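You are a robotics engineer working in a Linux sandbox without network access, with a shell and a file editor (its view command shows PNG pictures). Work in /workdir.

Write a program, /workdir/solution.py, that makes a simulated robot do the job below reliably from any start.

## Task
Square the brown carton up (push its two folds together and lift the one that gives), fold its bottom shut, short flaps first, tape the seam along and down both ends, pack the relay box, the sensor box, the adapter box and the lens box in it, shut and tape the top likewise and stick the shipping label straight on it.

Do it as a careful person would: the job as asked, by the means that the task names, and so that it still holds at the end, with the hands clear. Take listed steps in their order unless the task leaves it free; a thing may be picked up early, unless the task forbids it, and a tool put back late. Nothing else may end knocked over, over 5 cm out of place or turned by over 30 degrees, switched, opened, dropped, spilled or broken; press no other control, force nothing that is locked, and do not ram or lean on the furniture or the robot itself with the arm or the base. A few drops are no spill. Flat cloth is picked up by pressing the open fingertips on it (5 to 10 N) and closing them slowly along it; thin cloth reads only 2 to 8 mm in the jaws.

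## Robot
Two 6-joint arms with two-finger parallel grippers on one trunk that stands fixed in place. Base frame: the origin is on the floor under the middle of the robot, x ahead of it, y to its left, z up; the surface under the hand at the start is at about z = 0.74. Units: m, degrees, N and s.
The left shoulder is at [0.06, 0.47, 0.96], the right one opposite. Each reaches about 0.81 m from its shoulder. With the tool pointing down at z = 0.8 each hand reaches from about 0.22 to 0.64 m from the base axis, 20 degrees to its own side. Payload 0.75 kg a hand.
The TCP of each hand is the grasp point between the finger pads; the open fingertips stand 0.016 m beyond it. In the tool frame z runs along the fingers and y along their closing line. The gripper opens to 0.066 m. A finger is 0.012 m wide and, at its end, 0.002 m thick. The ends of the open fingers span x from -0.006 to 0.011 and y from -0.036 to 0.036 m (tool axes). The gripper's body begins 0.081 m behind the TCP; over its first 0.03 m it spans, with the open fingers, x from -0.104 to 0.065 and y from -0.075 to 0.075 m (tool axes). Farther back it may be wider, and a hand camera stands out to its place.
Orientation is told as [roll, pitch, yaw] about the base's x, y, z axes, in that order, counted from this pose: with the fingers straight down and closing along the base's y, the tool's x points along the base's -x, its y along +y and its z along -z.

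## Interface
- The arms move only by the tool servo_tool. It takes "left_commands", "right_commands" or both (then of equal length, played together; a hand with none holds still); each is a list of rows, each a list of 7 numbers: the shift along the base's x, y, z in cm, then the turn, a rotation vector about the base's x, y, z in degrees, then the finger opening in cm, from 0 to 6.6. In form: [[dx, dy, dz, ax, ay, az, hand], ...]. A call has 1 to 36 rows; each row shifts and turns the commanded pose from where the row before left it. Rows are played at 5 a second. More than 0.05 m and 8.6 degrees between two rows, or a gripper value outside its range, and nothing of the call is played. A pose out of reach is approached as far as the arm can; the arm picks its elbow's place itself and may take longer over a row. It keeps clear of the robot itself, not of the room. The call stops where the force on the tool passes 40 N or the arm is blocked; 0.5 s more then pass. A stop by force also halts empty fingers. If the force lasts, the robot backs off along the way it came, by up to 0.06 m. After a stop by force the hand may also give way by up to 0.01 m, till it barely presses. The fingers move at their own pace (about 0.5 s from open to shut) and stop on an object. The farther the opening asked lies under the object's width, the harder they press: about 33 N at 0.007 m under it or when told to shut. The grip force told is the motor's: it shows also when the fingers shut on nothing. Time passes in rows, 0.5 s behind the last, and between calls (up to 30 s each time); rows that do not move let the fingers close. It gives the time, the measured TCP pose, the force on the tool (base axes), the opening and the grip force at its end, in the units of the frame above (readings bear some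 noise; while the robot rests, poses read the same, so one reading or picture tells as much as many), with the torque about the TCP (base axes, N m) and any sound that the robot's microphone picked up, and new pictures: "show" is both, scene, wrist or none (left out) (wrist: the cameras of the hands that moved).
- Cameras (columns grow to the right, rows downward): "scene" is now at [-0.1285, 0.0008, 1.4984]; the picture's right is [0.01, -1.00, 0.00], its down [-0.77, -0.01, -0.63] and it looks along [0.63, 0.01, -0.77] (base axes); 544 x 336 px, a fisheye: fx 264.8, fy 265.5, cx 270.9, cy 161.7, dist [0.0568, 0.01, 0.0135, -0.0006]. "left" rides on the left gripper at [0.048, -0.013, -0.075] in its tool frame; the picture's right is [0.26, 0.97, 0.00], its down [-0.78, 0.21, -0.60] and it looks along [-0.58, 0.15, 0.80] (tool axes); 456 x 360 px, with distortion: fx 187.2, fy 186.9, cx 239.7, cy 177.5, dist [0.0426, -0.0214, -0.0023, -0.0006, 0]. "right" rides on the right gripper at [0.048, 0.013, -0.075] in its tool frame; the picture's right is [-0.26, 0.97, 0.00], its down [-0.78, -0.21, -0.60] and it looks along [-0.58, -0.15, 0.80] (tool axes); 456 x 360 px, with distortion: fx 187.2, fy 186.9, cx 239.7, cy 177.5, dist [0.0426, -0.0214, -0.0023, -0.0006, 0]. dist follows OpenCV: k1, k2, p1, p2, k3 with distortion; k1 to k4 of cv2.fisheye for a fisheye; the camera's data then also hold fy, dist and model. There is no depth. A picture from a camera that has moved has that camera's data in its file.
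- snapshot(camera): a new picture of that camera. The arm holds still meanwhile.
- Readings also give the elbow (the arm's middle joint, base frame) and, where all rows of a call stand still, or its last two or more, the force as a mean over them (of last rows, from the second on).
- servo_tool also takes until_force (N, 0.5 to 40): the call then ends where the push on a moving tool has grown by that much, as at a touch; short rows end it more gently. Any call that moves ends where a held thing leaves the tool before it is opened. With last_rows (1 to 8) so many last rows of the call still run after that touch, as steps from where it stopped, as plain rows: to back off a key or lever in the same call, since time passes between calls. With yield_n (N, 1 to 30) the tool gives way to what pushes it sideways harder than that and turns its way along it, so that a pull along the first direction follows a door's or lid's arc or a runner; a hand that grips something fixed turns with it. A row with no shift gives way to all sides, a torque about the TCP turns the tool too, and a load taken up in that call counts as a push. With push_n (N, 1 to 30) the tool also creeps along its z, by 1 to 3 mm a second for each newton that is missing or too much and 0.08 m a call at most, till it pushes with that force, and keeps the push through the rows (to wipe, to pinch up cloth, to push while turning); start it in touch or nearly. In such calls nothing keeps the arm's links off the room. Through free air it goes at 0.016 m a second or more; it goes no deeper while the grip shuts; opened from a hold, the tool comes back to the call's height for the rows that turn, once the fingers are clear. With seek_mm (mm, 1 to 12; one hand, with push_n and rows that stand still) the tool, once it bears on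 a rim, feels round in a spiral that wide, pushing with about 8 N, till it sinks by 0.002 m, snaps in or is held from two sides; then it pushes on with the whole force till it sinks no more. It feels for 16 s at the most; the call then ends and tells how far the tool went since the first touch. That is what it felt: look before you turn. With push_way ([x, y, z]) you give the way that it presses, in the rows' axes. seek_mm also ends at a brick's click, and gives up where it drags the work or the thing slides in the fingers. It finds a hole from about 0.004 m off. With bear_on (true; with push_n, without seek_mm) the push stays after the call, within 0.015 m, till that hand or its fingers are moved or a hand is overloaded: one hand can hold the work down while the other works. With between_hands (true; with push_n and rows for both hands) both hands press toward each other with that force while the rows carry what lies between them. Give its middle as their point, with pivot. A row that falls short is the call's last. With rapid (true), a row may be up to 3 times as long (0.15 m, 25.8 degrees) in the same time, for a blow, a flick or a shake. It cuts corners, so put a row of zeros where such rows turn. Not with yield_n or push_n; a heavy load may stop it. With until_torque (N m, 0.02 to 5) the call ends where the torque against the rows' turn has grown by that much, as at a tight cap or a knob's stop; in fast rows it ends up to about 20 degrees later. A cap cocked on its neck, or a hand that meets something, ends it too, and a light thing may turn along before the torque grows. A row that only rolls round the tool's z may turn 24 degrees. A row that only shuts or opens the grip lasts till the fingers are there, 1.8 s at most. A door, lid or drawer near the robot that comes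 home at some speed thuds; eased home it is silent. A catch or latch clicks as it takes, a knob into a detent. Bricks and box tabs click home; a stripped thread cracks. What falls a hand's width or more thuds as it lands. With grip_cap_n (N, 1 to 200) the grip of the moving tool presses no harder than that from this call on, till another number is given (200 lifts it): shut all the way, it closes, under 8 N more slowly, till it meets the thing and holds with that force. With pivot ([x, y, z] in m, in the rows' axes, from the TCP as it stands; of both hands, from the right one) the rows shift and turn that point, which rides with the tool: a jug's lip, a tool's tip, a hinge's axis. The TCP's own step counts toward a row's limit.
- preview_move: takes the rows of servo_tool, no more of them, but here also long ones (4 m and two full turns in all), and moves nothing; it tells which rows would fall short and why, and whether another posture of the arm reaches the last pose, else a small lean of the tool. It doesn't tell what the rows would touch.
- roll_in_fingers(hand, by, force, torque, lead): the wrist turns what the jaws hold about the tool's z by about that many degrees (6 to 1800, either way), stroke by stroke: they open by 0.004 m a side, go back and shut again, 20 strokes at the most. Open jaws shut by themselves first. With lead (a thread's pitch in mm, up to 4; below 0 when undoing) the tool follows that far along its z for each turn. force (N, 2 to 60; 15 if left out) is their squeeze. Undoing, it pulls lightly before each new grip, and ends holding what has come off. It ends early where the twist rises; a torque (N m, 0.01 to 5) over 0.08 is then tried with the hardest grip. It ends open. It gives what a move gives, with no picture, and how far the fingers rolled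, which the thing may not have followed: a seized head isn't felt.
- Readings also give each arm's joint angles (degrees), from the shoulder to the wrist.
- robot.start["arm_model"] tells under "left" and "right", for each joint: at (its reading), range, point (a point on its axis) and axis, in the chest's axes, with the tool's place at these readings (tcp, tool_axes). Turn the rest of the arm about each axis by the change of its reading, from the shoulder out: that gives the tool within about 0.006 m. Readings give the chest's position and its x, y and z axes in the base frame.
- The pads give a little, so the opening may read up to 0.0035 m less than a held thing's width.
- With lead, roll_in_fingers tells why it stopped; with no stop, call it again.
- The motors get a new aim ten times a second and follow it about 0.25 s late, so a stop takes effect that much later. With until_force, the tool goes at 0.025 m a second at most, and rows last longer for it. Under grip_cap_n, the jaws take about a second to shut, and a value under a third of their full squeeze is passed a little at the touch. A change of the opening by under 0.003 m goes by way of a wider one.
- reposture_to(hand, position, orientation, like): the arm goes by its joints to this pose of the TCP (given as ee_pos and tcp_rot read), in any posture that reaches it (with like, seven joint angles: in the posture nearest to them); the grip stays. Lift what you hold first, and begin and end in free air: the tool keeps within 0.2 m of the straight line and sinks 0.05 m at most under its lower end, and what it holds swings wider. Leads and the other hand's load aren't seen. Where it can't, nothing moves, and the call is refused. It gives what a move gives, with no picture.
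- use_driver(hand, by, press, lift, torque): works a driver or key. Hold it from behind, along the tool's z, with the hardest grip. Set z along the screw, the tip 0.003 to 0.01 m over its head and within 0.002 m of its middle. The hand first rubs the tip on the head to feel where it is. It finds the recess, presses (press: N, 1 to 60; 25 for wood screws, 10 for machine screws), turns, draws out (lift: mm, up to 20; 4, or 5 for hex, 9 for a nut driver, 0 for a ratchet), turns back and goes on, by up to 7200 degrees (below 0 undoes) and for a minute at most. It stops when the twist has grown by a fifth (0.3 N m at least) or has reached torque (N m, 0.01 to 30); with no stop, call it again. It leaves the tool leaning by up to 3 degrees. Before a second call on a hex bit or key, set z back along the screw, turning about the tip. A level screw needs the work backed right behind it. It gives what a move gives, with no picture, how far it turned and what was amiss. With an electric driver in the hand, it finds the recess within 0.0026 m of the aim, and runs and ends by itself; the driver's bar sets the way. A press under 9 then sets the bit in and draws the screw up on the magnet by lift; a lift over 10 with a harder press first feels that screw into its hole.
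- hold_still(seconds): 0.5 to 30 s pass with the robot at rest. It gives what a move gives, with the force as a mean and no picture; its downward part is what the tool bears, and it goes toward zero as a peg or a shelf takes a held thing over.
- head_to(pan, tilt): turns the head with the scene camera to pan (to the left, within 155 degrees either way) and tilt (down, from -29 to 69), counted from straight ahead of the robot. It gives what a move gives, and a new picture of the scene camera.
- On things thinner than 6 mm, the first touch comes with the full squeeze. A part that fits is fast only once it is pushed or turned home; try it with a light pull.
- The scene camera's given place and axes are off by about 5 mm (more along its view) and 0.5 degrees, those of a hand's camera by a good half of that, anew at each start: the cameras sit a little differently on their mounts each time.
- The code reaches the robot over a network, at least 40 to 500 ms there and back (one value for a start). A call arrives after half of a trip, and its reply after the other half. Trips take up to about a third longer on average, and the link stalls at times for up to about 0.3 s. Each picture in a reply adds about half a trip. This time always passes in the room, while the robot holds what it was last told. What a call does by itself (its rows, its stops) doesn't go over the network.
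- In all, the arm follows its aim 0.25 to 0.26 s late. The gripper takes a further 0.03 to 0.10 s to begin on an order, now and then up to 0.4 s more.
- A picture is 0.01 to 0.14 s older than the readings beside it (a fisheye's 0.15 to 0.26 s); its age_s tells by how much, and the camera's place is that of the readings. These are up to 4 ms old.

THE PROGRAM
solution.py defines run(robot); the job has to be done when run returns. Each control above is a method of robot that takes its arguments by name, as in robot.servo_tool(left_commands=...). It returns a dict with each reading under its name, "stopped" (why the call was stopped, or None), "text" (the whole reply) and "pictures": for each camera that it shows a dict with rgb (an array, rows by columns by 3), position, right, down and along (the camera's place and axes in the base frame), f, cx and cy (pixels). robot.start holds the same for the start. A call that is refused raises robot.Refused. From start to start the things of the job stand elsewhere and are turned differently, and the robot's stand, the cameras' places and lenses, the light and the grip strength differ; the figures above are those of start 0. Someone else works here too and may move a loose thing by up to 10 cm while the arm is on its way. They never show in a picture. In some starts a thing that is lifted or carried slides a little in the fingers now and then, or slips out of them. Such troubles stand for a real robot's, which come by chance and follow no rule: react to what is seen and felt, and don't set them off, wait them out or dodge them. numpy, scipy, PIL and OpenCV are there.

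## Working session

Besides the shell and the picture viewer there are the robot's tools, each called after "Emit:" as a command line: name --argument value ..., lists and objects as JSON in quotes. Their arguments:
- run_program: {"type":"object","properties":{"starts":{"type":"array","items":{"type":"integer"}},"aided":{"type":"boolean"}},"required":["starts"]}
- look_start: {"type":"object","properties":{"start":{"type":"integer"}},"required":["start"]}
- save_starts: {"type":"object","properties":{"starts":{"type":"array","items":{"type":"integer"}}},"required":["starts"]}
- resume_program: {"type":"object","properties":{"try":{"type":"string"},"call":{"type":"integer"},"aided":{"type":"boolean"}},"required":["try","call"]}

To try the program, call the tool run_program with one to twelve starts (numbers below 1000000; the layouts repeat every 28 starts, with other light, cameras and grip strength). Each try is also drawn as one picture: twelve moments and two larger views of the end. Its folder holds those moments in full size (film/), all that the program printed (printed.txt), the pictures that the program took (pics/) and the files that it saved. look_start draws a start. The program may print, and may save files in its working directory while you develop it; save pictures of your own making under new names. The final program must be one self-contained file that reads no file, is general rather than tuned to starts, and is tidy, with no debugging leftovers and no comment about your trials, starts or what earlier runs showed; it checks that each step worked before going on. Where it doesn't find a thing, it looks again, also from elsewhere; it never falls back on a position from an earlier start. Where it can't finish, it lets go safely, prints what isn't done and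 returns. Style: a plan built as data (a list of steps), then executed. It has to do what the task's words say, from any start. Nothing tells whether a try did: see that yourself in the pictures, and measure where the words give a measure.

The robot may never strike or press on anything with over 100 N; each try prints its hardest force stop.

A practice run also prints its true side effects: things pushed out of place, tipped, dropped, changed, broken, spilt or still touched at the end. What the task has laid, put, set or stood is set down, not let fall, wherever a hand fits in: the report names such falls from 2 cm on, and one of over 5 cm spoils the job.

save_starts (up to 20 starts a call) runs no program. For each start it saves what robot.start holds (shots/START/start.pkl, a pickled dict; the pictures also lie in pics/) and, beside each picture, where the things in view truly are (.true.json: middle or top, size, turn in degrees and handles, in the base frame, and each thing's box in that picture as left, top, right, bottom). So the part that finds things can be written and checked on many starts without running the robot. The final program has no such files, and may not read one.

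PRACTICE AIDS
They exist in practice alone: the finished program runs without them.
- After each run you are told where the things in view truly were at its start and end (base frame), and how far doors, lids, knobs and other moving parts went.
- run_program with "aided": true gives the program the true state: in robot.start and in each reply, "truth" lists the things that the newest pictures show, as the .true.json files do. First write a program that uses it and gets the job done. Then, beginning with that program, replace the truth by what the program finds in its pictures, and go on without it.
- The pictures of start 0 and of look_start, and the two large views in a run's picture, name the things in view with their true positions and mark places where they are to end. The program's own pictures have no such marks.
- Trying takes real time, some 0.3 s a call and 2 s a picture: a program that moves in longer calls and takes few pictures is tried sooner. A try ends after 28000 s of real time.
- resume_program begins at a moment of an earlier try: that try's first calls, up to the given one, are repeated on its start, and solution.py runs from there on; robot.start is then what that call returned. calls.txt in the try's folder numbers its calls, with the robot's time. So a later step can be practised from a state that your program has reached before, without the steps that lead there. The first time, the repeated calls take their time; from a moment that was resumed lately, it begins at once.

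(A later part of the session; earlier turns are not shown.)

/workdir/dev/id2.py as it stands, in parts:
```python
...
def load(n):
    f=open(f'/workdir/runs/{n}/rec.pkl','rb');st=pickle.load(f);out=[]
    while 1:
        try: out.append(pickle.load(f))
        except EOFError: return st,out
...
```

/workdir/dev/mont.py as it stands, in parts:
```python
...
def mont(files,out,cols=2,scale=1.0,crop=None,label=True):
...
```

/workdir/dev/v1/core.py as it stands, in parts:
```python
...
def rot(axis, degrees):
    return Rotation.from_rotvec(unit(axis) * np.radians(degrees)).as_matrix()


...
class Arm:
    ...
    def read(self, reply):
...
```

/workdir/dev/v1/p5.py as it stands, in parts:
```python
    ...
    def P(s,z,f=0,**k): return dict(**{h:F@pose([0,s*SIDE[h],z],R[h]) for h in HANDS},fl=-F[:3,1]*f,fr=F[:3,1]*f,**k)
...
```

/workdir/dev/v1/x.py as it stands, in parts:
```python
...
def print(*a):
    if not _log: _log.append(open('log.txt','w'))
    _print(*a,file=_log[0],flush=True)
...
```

```bash
cd /workdir; cat dev/off.py dev/cal1.py dev/cal2.py dev/dry.py dev/b.sh dev/l.sh dev/z.py dev/h.py dev/mont.py dev/g1.py; ls runs | tail -5; ls runs/040*; cat shots/22/pics/000_scene.true.json | head -80
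```

```text
import json,pickle,glob,sys
exec(open('/workdir/dev/core.py').read());exec(open('/workdir/dev/vis.py').read())
from scipy.optimize import least_squares
sys.path.insert(0,'/workdir/dev')
from mont import mont
np.set_printoptions(precision=4,suppress=True,linewidth=200)
def loadv(f):
    c=json.load(open(f[:-4]+'.json')); c['rgb']=cv2.imread(f)[:,:,::-1].copy(); return View(c)
def canvas(v,s=2): return cv2.resize(v.rgb[:,:,::-1].astype(np.uint8),None,fx=s,fy=s,interpolation=cv2.INTER_CUBIC)
def dots(im,uv,col,s=2,r=1):
    for p in np.reshape(uv,(-1,2)):
        if np.abs(p).max()<5000: cv2.circle(im,(int((p[0]+.5)*s*8-4),int((p[1]+.5)*s*8-4)),int(r*8),col,-1,cv2.LINE_AA,3)
exec(open('/workdir/dev/off.py').read())
def outline():
    C=np.array([[.2835,.134,.7435],[.2835,-.0745,.7435],[.2835,-.0745,.7505],[.2835,-.224,.752],[.5365,-.224,.752],[.5365,-.016,.752],[.5365,-.016,.7435],[.5365,.134,.7435]])
    P=[];D=[];N=[]
    for a,b in [(0,1),(2,3),(3,4),(4,5),(6,7),(7,0)]:
        n=int(np.linalg.norm(C[a]-C[b])/.008)
        for s in (np.arange(n)+.5)/n: P.append(C[a]+s*(C[b]-C[a]));D.append(unit(C[b]-C[a]))
    P=np.array(P);D=np.array(D);N=np.cross(D,Z);N*=np.sign(np.sum(N*(P-P.mean(0)),1))[:,None]
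    return P,D,N
def fit(v):
    P,D,N=outline();f=(v.rgb[...,0]-v.rgb[...,2])/(v.rgb.sum(2)+30);f=cv2.GaussianBlur(f,(0,0),.7)
    dark=cv2.dilate((v.rgb.max(2)<50).astype(np.float32),np.ones((5,5)))
    x=np.zeros(6);TT=lambda x:pose(v.T[:3,3]+x[:3],from_rotvec(x[3:])@v.T[:3,:3])
    for r in(16,12,8,5,3,3):
        T=TT(x);uv=v.project(P,T);t=v.project(P+D*.001,T)-uv;n=np.c_[t[:,1],-t[:,0]];n/=np.linalg.norm(n,axis=1)[:,None]+1e-9
        n*=np.sign(np.sum(n*(v.project(P+N*.001,T)-uv),1))[:,None]
        o=np.arange(-r-1,r+1.01,.25);S=uv[:,None]+n[:,None]*o[:,None];F=sample(f,S);G=F[:,:-8]-F[:,8:];k=G.argmax(1);i=np.arange(len(k))
        E=S[i,k+4];ok=(G[i,k]>.05)&v.inside(E)&(sample(dark,E[None])[0]<.1)
        res=lambda x:np.r_[np.sum((v.project(P[ok],TT(x))-E[ok])*n[ok],1),x[:3]/.03,x[3:]/10]
        x=least_squares(res,x,loss='cauchy',f_scale=max(.5,r/4),x_scale=[.01]*3+[1]*3).x
    return TT(x),ok.sum(),np.median(np.abs(res(x)[:-6])),P,(P[ok],E[ok],n[ok],res(x)[:-6])
out={}
for d in sorted(glob.glob('runs/008*')):
    log,model,chest=pickle.load(open(d+'/log.pkl','rb'));ims=[];print(d);out[d]=[]
    fs=sorted(f for f in glob.glob(d+'/pics/*.png') if 'scene' not in f and '000' not in f.split('/')[-1])
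    for l,f in zip(log,fs):
        v=loadv(f);T,n,e,P,E=fit(v);Tt=T@inv(v.T)@l['T'];dd=inv(l['T'])@Tt
        (l['h'][0],np.round(l['q']).astype(int),n,f'{e:.2f}','tip',np.round((Tt-l['T'])[:3,3]*1000,1),'rot',np.round(rotvec(T[:3,:3]@v.T[:3,:3].T),1),'toolrot',np.round(rotvec(dd[:3,:3]),1))
        v.rgb=v.rgb;out[d].append((l,f,E))
        im=canvas(v,1);dots(im,v.project(P),(0,0,255),1,.7);dots(im,v.project(P,T),(0,255,0),1,.7);ims.append(im)
mont(ims[:12],'view/a.png',4,.8);pickle.dump(out,open('dev/cal1.pkl','wb'))
exec(open('/workdir/dev/off.py').read())
out=pickle.load(open('dev/cal1.pkl','rb'));sets=[]
for d in out:
  log,model,chest=pickle.load(open(d+'/log.pkl','rb'))
  for h in HANDS:
    st=pickle.load(open('shots/18/start.pkl','rb'));st['arm_model']=model;st['chest position']=chest;A=Arm(h,st)
    obs=[]
    for l,f,(P,E,n,e) in out[d]:
        if l['h']!=h: continue
        k=np.abs(e)<1;P,E,n=P[k][::2],E[k][::2],n[k][::2];v=loadv(f)
        side=np.where(P[:,0]<.2836,np.where(P[:,2]<.745,0,1),np.where(P[:,0]>.5364,np.where(P[:,2]<.745,2,3),np.where(P[:,1]>0,4,5)))
        obs.append((l,v,P,E,n,side,A.levers(l['q']),inv(A.fk(l['q']))@v.T))
    sets.append((d,h,A,obs))
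W=np.array([-X,-X,X,X,Y,-Y])
def res1(s,x,g):
    d,h,A,obs=s;r=[]
    for l,v,P,E,n,side,lev,M in obs:
        T=A.fk(l['q']+x[:6]+np.r_[0,g[:4],0]*lev)@M@pose(x[6:9]/1000,from_rotvec(x[9:12]))
        r.append(np.sum((v.project(P+W[side]*g[4:10][side,None]/1000+Z*g[10]/1000,T)-E)*n,1))
    return np.r_[np.concatenate(r),x/np.r_[[3]*6,[2]*3,[.3]*3]]
def f(y): return np.r_[np.concatenate([res1(s,y[11+12*i:23+12*i],y[:11]) for i,s in enumerate(sets)]),y[:11]/np.r_[[3]*4,[2]*6,1]]
r=least_squares(f,np.zeros(59),loss='soft_l1',f_scale=.5,max_nfev=15);y=r.x
print('flex',y[:4].round(2),'outline',y[4:11].round(1))
for i,s in enumerate(sets):
    x=y[11+12*i:23+12*i];print(s[0],s[1],x.round(2),np.sqrt(np.mean(res1(s,x,y[:11])[:-12]**2)).round(2))
A=sets[2][2];q=np.array([40,36,100,20,36,25.])
for i,o in((2,[-.2,-1.0,0,.1,.4,0]),(3,[0,-.7,.7,-1.7,.1,-2.1])):
    A=sets[i][2];q=A.ik(pose([.4,.15 if i==2 else -.24,.745],DOWN),q)[0];lev=A.levers(q)
    print((A.fk(q+y[11+12*i:17+12*i]+np.r_[0,y[:4],0]*lev)-A.fk(q+o+A.FLEX_PER_LEVER*lev))[:3,3]*1000)
"""dry run of solution.py: replays what Rec holds, then a perfect robot"""
import os,sys,pickle,numpy as np
os.makedirs('/tmp/dry',exist_ok=True);os.chdir('/tmp/dry')
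G={'DRY':True};exec(open('/workdir/solution.py').read(),G);globals().update({k:v for k,v in G.items() if k not in('print',)})
class Fake:
    Refused=Exception
    def __init__(s): s.start=pickle.load(open('/workdir/shots/22/start.pkl','rb'));s.bot=None;s.t=0
    def __getattr__(s,name):
        def call(**kw):
            b=G['BOT'][0];r=dict(stopped=None,text='',pictures={c:None for c in('scene','left','right')})
            for h,A in b.a.items():
                q=A.aim-A.offset-A.FLEX_PER_LEVER*A.levers(A.aim);T=A.fk(q)@pose(-TIP)
                r[h+'_ee_pos']=T[:3,3];r[h+'_tcp_rot']=Rotation.from_matrix(T[:3,:3]@DOWN).as_euler('xyz',degrees=True);r[h+'_joint angles']=np.insert(q,2,0);r[h+'_finger_gap']=A.grip
            return r
        return call
G['run'](Fake())
t=open('log.txt').read();print(''.join(l+'\n' for l in t[t.find('live from'):].split('\n') if 'T#' not in l) if 'live from' in t else t)
cd /workdir; cat dev/core.py dev/x.py "$@" > solution.py; python3 -m py_compile solution.py
cd /workdir; R=$(ls -d runs/* | tail -1); echo $R; if grep -q 'live from' $R/log.txt; then sed -n '/live from/,$p' $R/log.txt; else cat $R/log.txt; fi; tail -1 $R/printed.txt
"""z.py RUN COLS SIZE file:cx:cy:w[:gamma] ... (hand pictures are turned upright)"""
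import cv2,numpy as np,sys,glob
sys.path.insert(0,'/workdir/dev')
from mont import mont
run=sorted(glob.glob(f'/workdir/runs/{sys.argv[1]}*'))[-1];s=int(sys.argv[3]);ims=[]
for a in sys.argv[4:]:
    a=a.split(':');f=glob.glob(f'{run}/pics/{a[0]}*.png')[0];cx,cy,w=map(int,a[1:4]);g=float(a[4]) if len(a)>4 else .8
    im=cv2.getRectSubPix(cv2.imread(f),(w,w),(cx,cy));im=cv2.resize((255*(im/255.)**g).astype(np.uint8),(s,s),interpolation=cv2.INTER_CUBIC)
    if 'scene' not in f: im=im[::-1,::-1].copy()
    cv2.putText(im,a[0],(3,12),0,.45,(0,255,0));ims.append(im)
mont(ims,'/workdir/view/a.png',int(sys.argv[2]))
import sys,glob,cv2
sys.path.insert(0,'/workdir/dev')
from mont import mont
run=sorted(glob.glob('/workdir/runs/*'))[-1] if len(sys.argv)<5 else sorted(glob.glob(f'/workdir/runs/{sys.argv[4]}*'))[-1]
fs=sorted(f for f in glob.glob(run+'/pics/*.png') if 'scene' not in f and '/000_' not in f)
fs=eval('fs['+sys.argv[3]+']') if len(sys.argv)>3 else fs
ims=[]
for f in fs:
    im=cv2.imread(f)[::-1,::-1].copy();cv2.putText(im,f.split('/')[-1],(3,12),0,.45,(0,255,0));ims.append(im)
mont(ims,'/workdir/view/a.png',int(sys.argv[1]),float(sys.argv[2]))
import sys,cv2,numpy as np
def mont(files,out,cols=2,scale=1.0,crop=None,label=True):
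    ims=[]
    for f in files:
        im=cv2.imread(f) if isinstance(f,str) else f
        if crop: im=im[crop[1]:crop[3],crop[0]:crop[2]]
        im=cv2.resize(im,None,fx=scale,fy=scale,interpolation=cv2.INTER_CUBIC if scale>1 else cv2.INTER_AREA)
        if label and isinstance(f,str): cv2.putText(im,'/'.join(f.split('/')[-3:])[-34:],(3,12),0,0.4,(0,255,255),1)
        ims.append(im)
    h=max(i.shape[0] for i in ims);w=max(i.shape[1] for i in ims)
    rows=(len(ims)+cols-1)//cols
    M=np.zeros((rows*h,cols*w,3),np.uint8)
    for k,i in enumerate(ims): M[k//cols*h:k//cols*h+i.shape[0],k%cols*w:k%cols*w+i.shape[1]]=i
    cv2.imwrite(out,M)
if __name__=='__main__':
    out=sys.argv[1];cols=int(sys.argv[2]);scale=float(sys.argv[3]);crop=None;a=sys.argv[4:]
    if ',' in a[0]: crop=list(map(int,a[0].split(',')));a=a[1:]
    mont(a,out,cols,scale,crop)
exec(open('/workdir/dev/off.py').read())
OFFS={'left':[.05,0.1,-.24,.1,.4,.1],'right':[.16,0,.26,-1.73,.18,-2.04]}
def recs(run):
    f=open(f'/workdir/runs/{run}/rec.pkl','rb');out=[]
    while True:
        try: out.append(pickle.load(f))
        except EOFError: return out
def trueview(st,r,h):
    A=Arm(h,st);A.offset=np.array(OFFS[h]);s=dict(st);s.update(r);A.read(s)
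    v=View(r['pictures'][h]);v.T=A.now@inv(A.reading)@v.T;return v
def ortho(v,F,xr,yr,z=0,res=.0005):
    xs=np.arange(xr[1],xr[0],-res);ys=np.arange(yr[1],yr[0],-res)
    P=np.stack(np.broadcast_arrays(xs[:,None],ys[None,:],z),-1)
    im=sample(v.rgb,v.project(at(F,P)))[:,:,::-1].astype(np.uint8).copy()
    for x in np.arange(np.ceil(xr[0]/.02)*.02,xr[1],.02):
        r=int((xr[1]-x)/res);cv2.line(im,(0,r),(im.shape[1],r),(0,255,0),1);cv2.putText(im,f'{x*1000:.0f}',(0,r),0,.35,(255,0,0))
    for y in np.arange(np.ceil(yr[0]/.02)*.02,yr[1],.02):
        c=int((yr[1]-y)/res);cv2.line(im,(c,0),(c,im.shape[0]),(0,255,0),1);cv2.putText(im,f'{y*1000:.0f}',(c,10),0,.35,(255,0,0))
    return im
if __name__=='__main__':
    R=recs('021_start22');st=R[0]
    vs=[trueview(st,r,'right') for n,k,r in R[1:] if n=='snapshot' and k['camera']=='right']
    Rr=rot(Z,3);G=pose(np.array([0.462,-0.314,0])+Rr@[.142,-.0415,0],Rr)
    mont([ortho(v,G,(-.31,.03),(-.04,.13),z) for z in(.781,.798) for v in vs],'view/a.png',4)
    print([t for t in R[-1][2].get('truth',[]) if 'gun' in t['name']])
036_start22
037_start22
038_start22
039_start22
040_start22
calls.txt
film
film.png
log.txt
pics
printed.txt
rec.pkl
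solution.py
{"time_s": 0.0, "things": [{"name": "brown carton", "centre": [0.41, 0.03, 0.742], "size": [0.21, 0.101, 0.004], "yaw": -90.0, "tilt": 0, "foot_top_z": [0.74, 0.743]}, {"name": "relay box", "centre": [0.47, 0.22, 0.755], "size": [0.1, 0.056, 0.03], "yaw": 3.0, "tilt": 0, "foot_top_z": [0.74, 0.77], "box": [154, 180, 173, 210]}, {"name": "brown carton inside", "top": [0.365, 0.03, 0.818], "size": [0.198, 0.138], "yaw": -90.0}, {"name": "sensor box", "centre": [0.335, 0.22, 0.756], "size": [0.095, 0.05, 0.032], "yaw": -2.0, "tilt": 0, "foot_top_z": [0.74, 0.772], "box": [154, 211, 173, 244]}, {"name": "adapter box", "centre": [0.605, 0.08, 0.757], "size": [0.075, 0.054, 0.034], "yaw": -86.0, "tilt": 0, "foot_top_z": [0.74, 0.774], "box": [186, 150, 209, 170]}, {"name": "lens box", "centre": [0.595, 0.21, 0.762], "size": [0.06, 0.048, 0.045], "yaw": -5.0, "tilt": 0, "foot_top_z": [0.74, 0.785], "box": [157, 157, 173, 178]}, {"name": "shipping label", "centre": [0.635, -0.115, 0.815], "size": [0.076, 0.114, 0.0], "yaw": -90.0, "tilt": 0, "foot_top_z": [0.814, 0.816]}, {"name": "brown carton back bottom flap", "centre": [0.321, -0.12, 0.751], "handles": [[0.291, -0.154, 0.751]], "moves": "turns", "axis": [0.0, -1.0, 0.0], "pivot": [0.359, -0.12, 0.751], "now": 0.0, "shut_open": [90.0, 0.0], "box": [232, 194, 297, 227]}, {"name": "brown carton back wall", "centre": [0.41, -0.12, 0.751], "moves": "turns", "axis": [-1.0, 0.0, 0.0], "pivot": [0.41, -0.225, 0.749], "now": 178.0, "shut_open": [90.0, 0.0], "box": [226, 173, 291, 209]}, {"name": "brown carton front bottom flap", "centre": [0.321, 0.03, 0.742], "handles": [[0.291, 0.064, 0.742]], "moves": "turns", "axis": [0.0, 1.0, 0.0], "pivot": [0.359, 0.03, 0.742], "now": 0.0, "shut_open": [90.0, 0.0], "box": [191, 208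, 254, 240]}, {"name": "brown carton left bottom flap", "centre": [0.325, 0.06, 0.748], "handles": [[0.295, 0.036, 0.749]], "moves": "turns", "axis": [0.0, -1.0, 0.03], "pivot": [0.363, 0.06, 0.748], "now": 0.0, "shut_open": [90.0, 0.0], "box": [189, 206, 235, 237]}, {"name": "brown carton back top flap", "centre": [0.499, -0.12, 0.751], "handles": [[0.529, -0.12, 0.751]], "moves": "turns", "axis": [0.0, 1.0, 0.0], "pivot": [0.461, -0.12, 0.751], "now": 0.0, "shut_open": [90.0, 0.0], "box": [224, 158, 282, 184]}, {"name": "brown carton left wall", "centre": [0.41, 0.06, 0.748], "moves": "turns", "axis": [-1.0, 0.0, 0.0], "pivot": [0.41, -0.015, 0.749], "now": 2.0, "shut_open": [90.0, 0.0], "box": [186, 185, 232, 218]}, {"name": "brown carton front top flap", "centre": [0.499, 0.03, 0.742], "handles": [[0.529, 0.03, 0.742]], "moves": "turns", "axis": [0.0, -1.0, 0.0], "pivot": [0.461, 0.03, 0.742], "now": 0.0, "shut_open": [90.0, 0.0]}, {"name": "brown carton left top flap", "centre": [0.495, 0.06, 0.748], "handles": [[0.525, 0.06, 0.748]], "moves": "turns", "axis": [0.0, 1.0, -0.03], "pivot": [0.457, 0.06, 0.748], "now": 0.0, "shut_open": [90.0, 0.0], "box": [186, 170, 227, 194]}, {"name": "red tape gun", "centre": [0.459, -0.313, 0.769], "size": [0.307, 0.125, 0.058], "yaw": 5.0, "tilt": 0, "foot_top_z": [0.74, 0.798], "handles": [[0.367, -0.338, 0.769]], "box": [285, 130, 332, 198]}]}
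```

View /workdir/runs/040_start22/film.png

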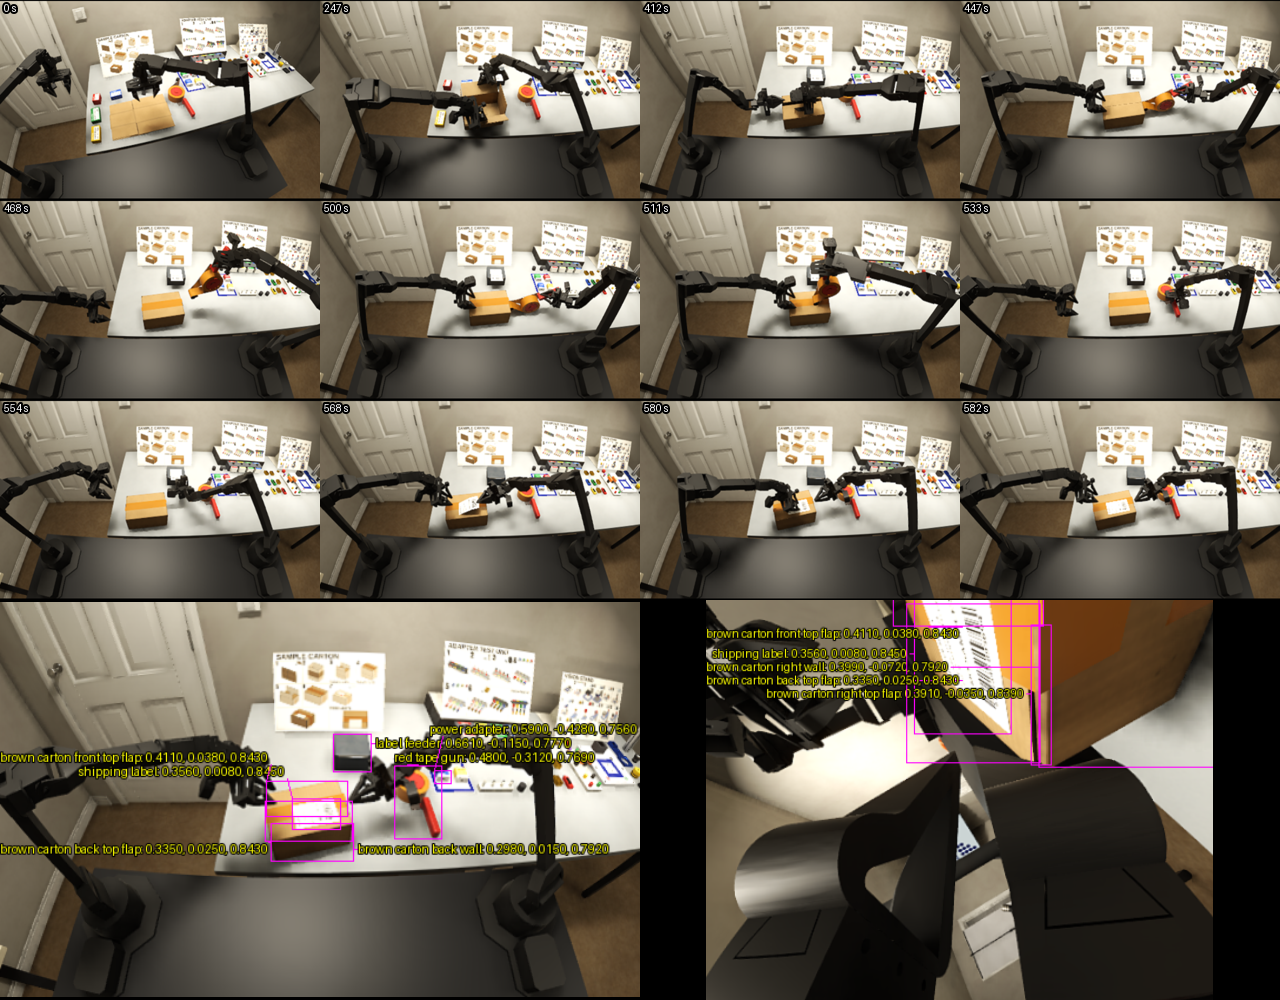

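```bash
cd /workdir; cat runs/040_start22/log.txt | cut -c1-230 | head -150; cat runs/040_start22/printed.txt | tail -5
```

```text
   T#4 
 #6 r 414,-229,764 d 4.0,-16.5,-7.1 r -1.3,0.2,-0.2 F -2,-17,-8 gap 34.9 q 26,29,110,29,37,-86 dq 1.8,-0.6,-0.4,1.5,0.0,0.6
   T#7 lw:9
 #8 l 421,105,744 d 10.7,6.3,5.1 r 0.2,-0.9,0.3 F -8,16,15 gap 35.2 q 36,40,97,47,32,-92 dq 1.2,0.4,0.5,1.4,-0.3,-0.4
 #8 r 412,-222,854 d 2.2,-3.5,-0.4 r -0.2,-0.2,-0.2 F -1,-5,-8 gap 34.9 q 28,18,106,21,49,-75 dq 0.4,0.0,-0.0,0.3,0.1,0.0
   T#9 c inside:[0.366, -0.005, 0.821] y-91 tNone lw:47
 #10 l 421,61,746 d 11.1,4.2,8.6 r -0.4,-0.8,1.0 F 3,5,13 gap 34.6 q 36,44,97,80,35,-121 dq 1.0,0.9,0.2,0.4,0.1,-0.3
 #10 r 412,-192,889 d 2.4,-3.1,1.3 r 0.1,-0.3,-0.2 F -11,-10,1 gap 34.9 q 35,19,95,9,60,-59 dq 0.4,0.3,-0.2,0.1,0.2,0.2
   T#11 c inside:[0.367, -0.05, 0.822] y-91 tNone lw:80
 #12 r 413,-179,892 d 3.3,1.5,10.5 r 0.6,-0.8,-0.2 F -7,-8,16 gap 35.5 q 36,20,94,9,60,-58 dq 0.1,0.8,0.8,0.0,-0.6,-0.2
 #13 r 414,-177,892 d 3.7,3.2,10.7 r 0.7,-1.1,-0.1 F -5,-5,13 gap 35.5 q 36,20,94,9,60,-58 dq -0.1,0.8,0.9,0.1,-0.3,-0.3
   T#14 c inside:[0.368, -0.048, 0.818] y-91 tNone lw:84
 #15 r 414,-135,891 d 3.9,3.7,9.4 r 0.9,-0.9,-0.1 F -10,-8,7 gap 34.9 q 40,24,86,9,62,-53 dq -0.0,0.5,1.0,-0.0,-0.2,-0.1
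   T#16 c inside:[0.368, -0.048, 0.818] y-91 tNone lw:101
 #17 r 413,-88,874 d 2.7,4.2,9.1 r 1.1,-1.0,-0.1 F -8,-8,5 gap 34.6 q 44,31,78,8,62,-49 dq -0.1,0.7,0.5,-0.1,0.3,-0.1
   T#18 c inside:[0.366, -0.05, 0.818] y-91 tNone lw:121
 #19 r 413,-63,852 d 2.8,1.5,7.9 r 0.5,-0.8,-0.1 F -13,-16,7 gap 35.5 q 47,37,73,7,62,-46 dq 0.0,0.7,0.3,0.3,-0.0,-0.2
   T#20 c inside:[0.365, -0.054, 0.818] y-91 tNone lw:135
   T#23 c:[0.409, -0.056, 0.742] y-91 t0 lw:92
 #26 l 399,57,813 d 3.0,2.3,-0.0 r 0.3,-0.2,0.3 F -11,21,8 gap 45.1 q 34,37,106,96,47,-136 dq 0.3,0.1,0.0,0.3,0.3,-0.1
 #26 r 393,-168,814 d 1.3,-2.2,0.2 r -0.2,0.0,-0.1 F -10,-18,7 gap 0.0 q 19,31,120,92,54,-146 dq 0.3,0.1,0.1,0.5,0.1,-0.3
   T#27 c:[0.411, -0.056, 0.742] y-91 t0 lw:91
 #28 l 344,59,893 d 2.3,3.1,-2.6 r 0.3,-0.1,0.1 F 2,10,4 gap 45.1 q 39,34,126,137,75,-77 dq 0.6,-0.2,-0.0,0.6,-0.0,0.1
 #28 r 380,-159,893 d 1.4,-3.1,-2.4 r -0.5,0.2,-0.5 F 6,-13,3 gap 0.0 q 15,38,114,95,87,-62 dq 0.5,0.0,-0.3,0.2,0.4,-0.0
   T#29 c:[0.292, -0.06, 0.879] y-80 t90 lw:90
 #30 l 334,85,887 d -1.6,-1.0,-3.6 r 0.4,0.5,-0.3 F 6,-5,-11 gap 45.1 q 35,33,131,134,78,-79 dq -0.2,-0.4,0.1,0.1,0.3,-0.2
 #30 r 382,-186,887 d -1.6,0.4,-3.2 r -0.2,0.6,-0.0 F 9,2,-9 gap 0.0 q 11,39,114,91,89,-63 dq -0.1,-0.3,-0.3,-0.1,0.2,-0.1
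   T#31 c:[0.291, -0.061, 0.866] y-80 t90 bbF:0 bw:90 fbF:0 lbF:-0 ltF:-0 lw:90 rbF:-0 rw:90
   T#32 
frame [ 0.367 -0.047  0.911] 10.0
 #37 l 352,31,889 d -0.4,-4.4,5.6 r -0.9,-0.5,0.1 F -9,11,1 gap 0.0 q 56,35,68,1,74,65 dq -0.3,0.3,0.5,-0.1,0.2,-0.3
 #37 r 380,-124,887 d -1.1,5.1,4.1 r 1.1,-0.4,0.0 F -7,-6,2 gap 0.0 q 46,25,85,3,67,34 dq -0.3,0.5,0.0,-0.5,0.6,-0.1
   T#38 c:[0.29, -0.059, 0.866] y-80 t90 bbF:0 btF:-1 bw:90 fbF:0 ftF:3 lbF:133 ltF:-0 lw:90 rbF:133
   T#40 c:[0.291, -0.059, 0.866] y-80 t90 bbF:0 btF:-1 bw:90 fbF:0 ftF:3 lbF:133 ltF:-0 lw:90 rbF:134
   T#42 c:[0.292, -0.058, 0.866] y-80 t90 bbF:0 btF:0 bw:90 fbF:0 ftF:1 lbF:79 ltF:-0 lw:90 rbF:79
 #44 l 429,50,969 d 1.3,-1.9,1.2 r 0.1,0.1,0.0 F -5,4,3 gap 2.6 q 32,29,111,124,64,32 dq -0.1,-0.0,0.5,0.1,0.5,-0.5
   T#45 c:[0.293, -0.058, 0.866] y-80 t90 bbF:-0 btF:0 bw:90 fbF:0 ftF:1 lbF:105 ltF:-0 lw:90 rbF:104
 #46 l 388,46,947 d 8.0,2.8,8.5 r -1.4,1.2,1.2 F 5,0,16 gap 4.5 q 36,29,119,133,68,-42 dq 0.6,0.5,0.3,-0.9,-0.2,-1.6
   T#47 c:[0.294, -0.057, 0.867] y-79 t90 bbF:55 btF:2 bw:90 fbF:-1 ftF:1 lbF:108 ltF:-0 lw:90 rbF:109
 #49 l 383,46,937 d 3.2,2.5,-1.5 r -0.1,0.2,0.6 F 1,1,9 gap 2.6 q 37,29,119,133,68,-43 dq 0.4,-0.2,-0.1,-0.4,-0.2,0.2
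 #49 r 361,-8,946 d 1.1,4.3,10.3 r 1.4,-0.7,-0.1 F -9,-8,4 gap 59.2 q 54,15,102,26,20,-76 dq -0.2,0.6,0.5,-0.6,0.5,0.2
   T#50 c:[0.297, -0.053, 0.866] y-78 t90 bbF:67 btF:1 bw:92 fbF:80 ftF:1 lbF:89 ltF:-0 lw:88
 #51 r 364,-9,926 d 0.2,3.4,4.8 r 0.8,-0.4,-0.1 F -10,-6,8 gap 58.6 q 46,26,83,36,53,-71 dq -0.2,0.3,0.2,-0.4,0.5,0.1
   T#52 c:[0.297, -0.053, 0.866] y-76 t90 bbF:87 btF:-0 bw:88 fbF:87 ftF:4 lbF:90 ltF:-0 lw:92
 #54 l 352,38,923 d -0.1,1.4,0.5 r -0.3,0.1,0.2 F 1,4,20 gap 65.6 q 47,15,105,45,31,-66 dq 0.2,0.3,-0.4,-0.7,0.1,0.5
   T#55 c:[0.298, -0.053, 0.866] y-76 t90 bbF:90 btF:0 bw:88 fbF:90 ftF:3 lbF:90 ltF:-0 lw:92
   T#56 red tape gun:[0.462, -0.315, 0.769] y4 t0
 #58 r 423,-337,752 d -0.9,-0.6,-1.3 r 0.0,0.2,-0.0 F 0,1,8 gap 21.8 q 21,26,117,-3,33,-161 dq 0.1,-0.1,-0.1,-0.1,0.1,0.2
   T#59 bbF:90 fbF:90 c inside:[0.372, -0.034, 0.911] y-76 tNone lw:92
 gun c [ 41.8 -20.  -13.8] h [-51.1  -4.5 -21.7] tilt 0 yaw 3.0 [0.462, -0.314, 0.769] gap 21.8
   T#61 bbF:90 fbF:90 c inside:[0.372, -0.034, 0.911] y-76 tNone lw:92
 gun c [ 35.7 -21.8  16.3] h [-23.   -5.4 -56.7] tilt 47 yaw 3.0 [0.541, -0.306, 0.883] gap 21.8
   T#63 bbF:90 fbF:90 c inside:[0.372, -0.034, 0.911] y-76 tNone lw:92
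 gun c [ 34.5 -22.1  15.9] h [-23.6  -5.4 -57.4] tilt 46 yaw 3.0 [0.542, -0.307, 0.986] gap 21.8
   T#64 
frame [ 0.372 -0.034  0.911] 14.0
held gamma 52.0 twist 1.1 [-175.5   37.3  -11.4]
held gamma 51.0 twist 1.1 [-177.9   34.8  -11.9]
   T#71 bbF:90 btF:0 fbF:90 ftF:2 c inside:[0.372, -0.034, 0.911] y-76 tNone
wall roller true [  -2.6 -120.3  -34. ] phi 65.2 model [  -3.8 -121.2  -35.7] gap 21.8
  ! 72 ['heard: rip']
   T#73 bbF:90 btF:0 fbF:90 ftF:2 c inside:[0.372, -0.034, 0.911] y-76 tNone
press 7 roller true [  -1.2 -118.7  -38.6] phi 63.8 model [  -4.4 -118.4  -36.2] gap 21.8
  ! 74 ['heard: rip']
   T#75 bbF:90 btF:0 fbF:90 ftF:2 c inside:[0.372, -0.034, 0.911] y-76 tNone
up roller true [  -4.5 -118.6  -19.8] phi 61.0 model [  -6.8 -116.4  -11.4] gap 22.1
   T#77 bbF:90 btF:0 fbF:90 ftF:2 c inside:[0.372, -0.034, 0.911] y-76 tNone
up2 roller true [   0.8 -118.5   19.9] phi 46.9 model [  -0.4 -114.7   26.4] gap 22.1
  ! 78 ['heard: rip']
   T#79 bbF:90 btF:0 fbF:90 ftF:2 c inside:[0.372, -0.035, 0.911] y-76 tNone
down roller true [  -5.  -100.7   11.4] phi -0.7 model [  -0.6 -102.4    9.2] gap 21.8
  ! 80 ['heard: rip']
   T#81 bbF:90 btF:0 fbF:90 ftF:2 c inside:[0.372, -0.035, 0.911] y-76 tNone
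mid roller true [ -6.7 -29.2  11.4] phi -0.7 model [ -1.6 -32.   10. ] gap 21.8
  ! 82 ['heard: rip']
  ! 83 ['heard: rip']
   T#84 bbF:90 btF:-0 fbF:90 ftF:2 c inside:[0.372, -0.032, 0.911] y-75 tNone
beyond roller true [ -6.2 150.8  11.2] phi 20.4 model [ -1.8 145.6  11.1] gap 21.8
  ! 85 ['heard: snap']
   T#86 bbF:90 btF:-0 fbF:90 ftF:2 c inside:[0.372, -0.032, 0.911] y-75 tNone
cut roller true [ -5.9 155.3 -15.9] phi 18.6 model [ -2.  150.6 -15.8] gap 21.8
   T#88 c inside:[0.372, -0.032, 0.911] y-75 tNone
frame [ 0.372 -0.032  0.911] 15.0
held gamma 51.2 twist 1.6 [-176.6   37.3  -13.2]
 #90 l 454,74,965 d -0.3,1.5,-0.4 r 0.1,-0.1,0.1 F -12,10,-2 gap 0.0 q 35,25,78,33,59,-146 dq 0.1,0.2,-0.4,0.1,0.1,0.1
 #90 r 231,-183,1134 d -2.0,-0.3,0.2 r 0.3,0.4,0.1 F -1,-13,-13 gap 21.8 q 82,-1,83,-39,108,113 dq -0.1,0.2,0.0,-0.5,-0.1,-0.1
 #91 l 285,16,883 d 0.9,-1.4,0.4 r 0.0,0.1,-0.5 F -4,12,-1 gap 0.0 q 65,19,101,-6,34,-12 dq 0.2,-0.2,0.5,-0.6,-0.3,1.1
 #91 r 490,-189,1054 d -0.6,1.1,0.7 r -0.2,-0.0,-0.1 F -13,-8,-11 gap 21.8 q 33,4,92,1,44,11 dq -0.3,-0.1,0.3,0.6,-0.3,-0.6
   T#92 
   T#94 c inside:[0.389, -0.05, 0.911] y11 tNone
frame [ 0.389 -0.05   0.911] 11.0
held gamma 51.2 twist 1.4 [-175.6   38.2  -13.4]
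 #96 l 513,25,964 d -0.5,-0.5,-1.4 r 0.0,-0.1,0.1 F -18,13,-4 gap 0.0 q 35,46,41,31,74,-140 dq -0.1,0.2,-0.6,0.1,0.5,0.1
 #96 r 203,-166,1133 d -0.9,1.9,1.0 r 0.4,0.4,0.4 F 0,-14,-14 gap 21.8 q 86,3,78,-38,113,119 dq -0.0,-0.1,0.6,-0.4,0.1,0.3
 #97 l 306,53,881 d -0.6,0.0,-1.1 r 0.2,-0.0,-0.2 F 8,-11,-2 gap 0.0 q 60,15,107,-2,31,-19 dq -0.1,-0.1,-0.0,0.2,-0.0,-0.0
 #97 r 467,-225,1053 d -0.7,0.7,0.3 r -0.4,-0.2,-0.2 F -12,-5,-11 gap 21.8 q 30,-3,101,4,43,7 dq -0.5,0.1,-0.0,1.1,-0.0,-1.1
   T#98 c inside:[0.383, -0.048, 0.911] y95 tNone
   T#100 c inside:[0.383, -0.048, 0.911] y95 tNone
frame [ 0.383 -0.048  0.911] 5.0
held gamma 51.4 twist 0.7 [-174.8   37.7  -13. ]
held gamma 51.0 twist 1.3 [-176.9   38.5  -14.2]
held gamma 51.0 twist 1.1 [-180.    34.8  -12.6]
  ! 107 ['heard: rip']
   T#108 bbF:90 btF:-1 fbF:90 ftF:2 c inside:[0.384, -0.048, 0.911] y95 tNone
wall roller true [  -1.5 -125.3  -38.4] phi 63.5 model [  -1.  -124.6  -37.1] gap 21.8
  ! 109 ['heard: rip']
   T#110 bbF:90 btF:-1 fbF:90 ftF:2 c inside:[0.384, -0.048, 0.911] y95 tNone
press 7 roller true [  -1.6 -124.9  -41.8] phi 61.8 model [   0.2 -122.1  -35.3] gap 22.1
  ! 111 ['heard: rip']
   T#112 bbF:90 btF:-1 fbF:90 ftF:2 c inside:[0.384, -0.048, 0.911] y95 tNone
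up roller true [  -6.3 -124.5  -26.6] phi 58.0 model [  -6.7 -117.9   -9.3] gap 23.0
  ! 113 ['heard: rip']
   T#114 bbF:90 btF:-1 fbF:90 ftF:2 c inside:[0.384, -0.048, 0.911] y95 tNone
up2 roller true [  -2.  -122.4   17.3] phi 45.4 model [  -0.6 -115.9   26.7] gap 22.7
  ! 115 ['heard: rip']
   T#116 bbF:90 btF:-0 fbF:90 ftF:2 c inside:[0.384, -0.048, 0.911] y95 tNone
down roller true [ -7.5 -99.7  11.7] phi -0.4 model [   1.5 -102.8    8.5] gap 21.8
  ! 117 ['heard: rip']
   T#118 bbF:90 btF:-0 fbF:90 ftF:2 c inside:[0.384, -0.048, 0.911] y95 tNone
mid roller true [-10.3 -27.4  11.3] phi 0.3 model [ -0.6 -31.7   9.6] gap 21.8
  ! 119 ['heard: rip']
  ! 120 ['heard: rip']
   T#121 bbF:90 btF:1 fbF:90 ftF:0 c inside:[0.382, -0.046, 0.911] y96 tNone
beyond roller true [-10.7 148.3  12.9] phi 20.2 model [ -2.8 144.5  12.2] gap 21.8
   T#123 bbF:90 btF:1 fbF:90 ftF:0 c inside:[0.382, -0.046, 0.911] y96 tNone
cut roller true [ -9.1 155.6 -13. ] phi 18.5 model [ -1.9 152.5 -13.7] gap 21.8
  ! 124 ['heard: snap']
   T#125 bbF:90 btF:1 fbF:90 ftF:0 c inside:[0.382, -0.046, 0.911] y96 tNone
cut roller true [ -8.8 155.3 -20.1] phi 17.8 model [ -1.7 152.1 -20.6] gap 21.8
held gamma 50.1 twist 1.4 [-177.8   37.6  -14.6]
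   T#130 c inside:[0.382, -0.046, 0.911] y96 tNone lw:92
 gun c [ 37.3 -21.2  22.3] h [-20.   -4.3 -51.7] tilt 47 yaw 3.0 [0.535, -0.308, 0.87] gap 21.8
   T#132 bbF:90 fbF:90 c inside:[0.382, -0.046, 0.911] y96 tNone lw:92
 gun c [ 47.9 -19.8  -9.7] h [-45.1  -3.9 -19.7] tilt 1 yaw 4.0 [0.473, -0.313, 0.771] gap 21.8
   T#134 bbF:90 fbF:90 c inside:[0.382, -0.046, 0.911] y96 tNone lw:92
 gun c [ 40.9 -18.7  70.2] h [-52.2  -1.2  62.1] tilt 0 yaw 4.0 [0.472, -0.313, 0.769] gap 44.8
   T#135 
frame [ 0.382 -0.046  0.911] 6.0
 #139 l 375,67,833 d 4.4,2.3,0.3 r 0.1,0.1,1.0 F -8,20,6 gap 45.4 q 40,26,112,85,31,-116 dq 0.4,0.0,0.1,0.1,0.4,-0.6
 #139 r 396,-160,833 d 2.7,-2.7,-0.1 r -0.2,-0.3,-0.5 F -10,-19,4 gap 0.0 q 24,26,113,69,49,-124 dq 0.4,0.1,-0.1,0.1,0.3,0.0
   T#140 c inside:[0.385, -0.041, 0.911] y95 tNone
 #142 l 348,92,845 d -0.4,0.9,-2.2 r 0.2,-0.5,-0.3 F -12,18,4 gap 45.4 q 39,20,121,88,32,57 dq -0.0,-0.2,-0.2,-0.5,0.2,1.2
 #142 r 377,-137,847 d 5.3,-5.8,-0.9 r -0.2,-0.5,-0.8 F -9,-19,2 gap 0.0 q 28,23,115,71,46,58 dq 0.9,0.1,-0.3,-0.0,0.4,0.5
   T#143 c:[0.289, -0.028, 0.809] y98 t89 c inside:[0.366, -0.018, 0.765] y98 tNone
 #144 l 342,141,978 d -0.8,-0.5,0.3 r 0.1,-0.0,-0.1 F 0,-2,-8 gap 45.1 q 32,-2,120,57,44,91 dq -0.2,0.1,0.1,0.3,-0.0,-0.3
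 #144 r 377,-183,977 d 0.5,-1.3,-0.3 r -0.1,-0.0,-0.2 F -2,0,-8 gap 0.0 q 21,5,111,54,62,79 dq 0.1,0.1,-0.1,0.2,0.1,-0.1
   T#145 c:[0.288, -0.027, 0.792] y97 t90 btF:-0 bw:88 ftF:1 lbF:90 ltF:-0 lw:92 rbF:90 rtF:-0
   T#146 c:[0.288, -0.027, 0.792] y97 t90
frame [ 0.3645 -0.02    0.792 ] 7.0
 #149 l 251,-36,874 d 9.5,-0.4,7.4 r -0.9,-0.6,0.7 F 6,-0,10 gap 0.0 q 66,22,101,22,25,146 dq 0.9,0.5,0.4,0.2,0.1,0.1
```

```bash
cd /workdir; cat > dev/lay.py <<'E'
exec(open('/workdir/dev/off.py').read())
ims=[]
for s in range(18):
    T={t['name']:t for t in json.load(open(f'shots/{s}/pics/000_scene.true.json'))['things']}
    for c in('left','right'):
        for t in json.load(open(f'shots/{s}/pics/000_{c}.true.json'))['things']: T.setdefault(t['name'],t)
    im=np.full((280,420,3),255,np.uint8)
    px=lambda P:np.int32(np.c_[(.3-P[:,1])*500,(.78-P[:,0])*500])
    for x in np.arange(.25,.8,.05): cv2.line(im,(0,int((.78-x)*500)),(420,int((.78-x)*500)),(225,225,225))
    for y in np.arange(-.5,.31,.05): cv2.line(im,(int((.3-y)*500),0),(int((.3-y)*500),300),(225,225,225) if abs(y)>.01 else (150,150,150))
    def rect(c,yaw,x0,x1,y0,y1,col): cv2.polylines(im,[px(np.array(c)+np.array([[x0,y0,0],[x1,y0,0],[x1,y1,0],[x0,y1,0]])@rot(Z,yaw).T)],True,col,1,cv2.LINE_AA)
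    for n,t in T.items():
        if n=='brown carton': rect(t['centre'],t['yaw']+90,-.1265,.1265,-.254,.104,(0,100,200));rect(t['centre'],t['yaw']+90,-.05,.05,-.254,.104,(0,100,200))
        elif n=='red tape gun':
            c=np.array(t['centre'])+rot(Z,t['yaw'])@[.1415,-.0495,0];rect(c,t['yaw'],-.295,-.172,.019,.043,(0,0,255));rect(c,t['yaw'],-.17,.012,-.012,.03,(0,0,255))
            cv2.circle(im,tuple(map(int,px((c+rot(Z,t['yaw'])@[-.106,.056,0])[None])[0])),27,(0,0,255))
        elif 'size' in t and 'centre' in t: rect(t['centre'],t['yaw'],-t['size'][0]/2,t['size'][0]/2,-t['size'][1]/2,t['size'][1]/2,(0,0,0))
    cv2.putText(im,str(s),(3,14),0,.5,(255,0,0));ims.append(im)
mont(ims,'view/a.png',4,.9)
E
python3 dev/lay.py; python3 - <<'E'
import pickle
s=pickle.load(open('/workdir/shots/3/start.pkl','rb'));print(s.keys());print({k:(v if k!='rgb' else v.shape) for k,v in s['pictures']['left'].items()});print(s['text'][:1500])
E
```

```text
dict_keys(['stopped', 'text', 'clock', 'left_ee_pos', 'left_tcp_rot', 'left_wrist_force', 'left_ft_torque', 'left_finger_gap', 'left_gripper_force', 'left_joint angles', 'left_elbow', 'right_ee_pos', 'right_tcp_rot', 'right_wrist_force', 'right_ft_torque', 'right_finger_gap', 'right_gripper_force', 'right_joint angles', 'right_elbow', 'chest position', 'chest axes', 'head pan, tilt', 'pictures', 'arm_model'])
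{'position': array([0.2654, 0.153 , 1.1438]), 'right': array([-0.257 ,  0.9664,  0.0118]), 'down': array([0.7792, 0.1999, 0.594 ]), 'along': array([ 0.5716,  0.1618, -0.8044]), 'f': 187.2, 'cx': 239.7, 'cy': 177.5, 'fy': 186.9, 'dist': array([ 0.0426, -0.0214, -0.0023, -0.0006,  0.    ]), 'model': 'radial', 'age_s': 0.075, 'rgb': (360, 456, 3)}
clock: 0.0
left_ee_pos: [0.313, 0.1668, 1.0692]
left_tcp_rot: [0.5, 0.4, 0.0]
left_wrist_force: [-0.6, -0.3, -0.8]
left_ft_torque: [0.03, -0.01, -0.01]
left_finger_gap: 0.066
left_gripper_force: 0.0
left_joint angles: [50.2, 7.4, 0.0, 78.9, 0.0, 94.3, 50.1]
left_elbow: [0.123, 0.395, 1.25]
right_ee_pos: [0.2723, -0.1001, 1.0582]
right_tcp_rot: [-0.4, 0.3, 0.0]
right_wrist_force: [-0.7, -0.2, 0.8]
right_ft_torque: [-0.01, -0.01, 0.06]
right_finger_gap: 0.066
right_gripper_force: 0.1
right_joint angles: [60.1, 13.7, 0.0, 72.3, 0.1, 94.5, 60.1]
right_elbow: [0.124, -0.3578, 1.2368]
chest position: [0.0001, -0.0002, 0.96]
chest axes: [[1.0, 0.0, 0.0], [0.0, 1.0, 0.0], [0.0, 0.0, 1.0]]
head pan, tilt: [1.2, 57.9]
```

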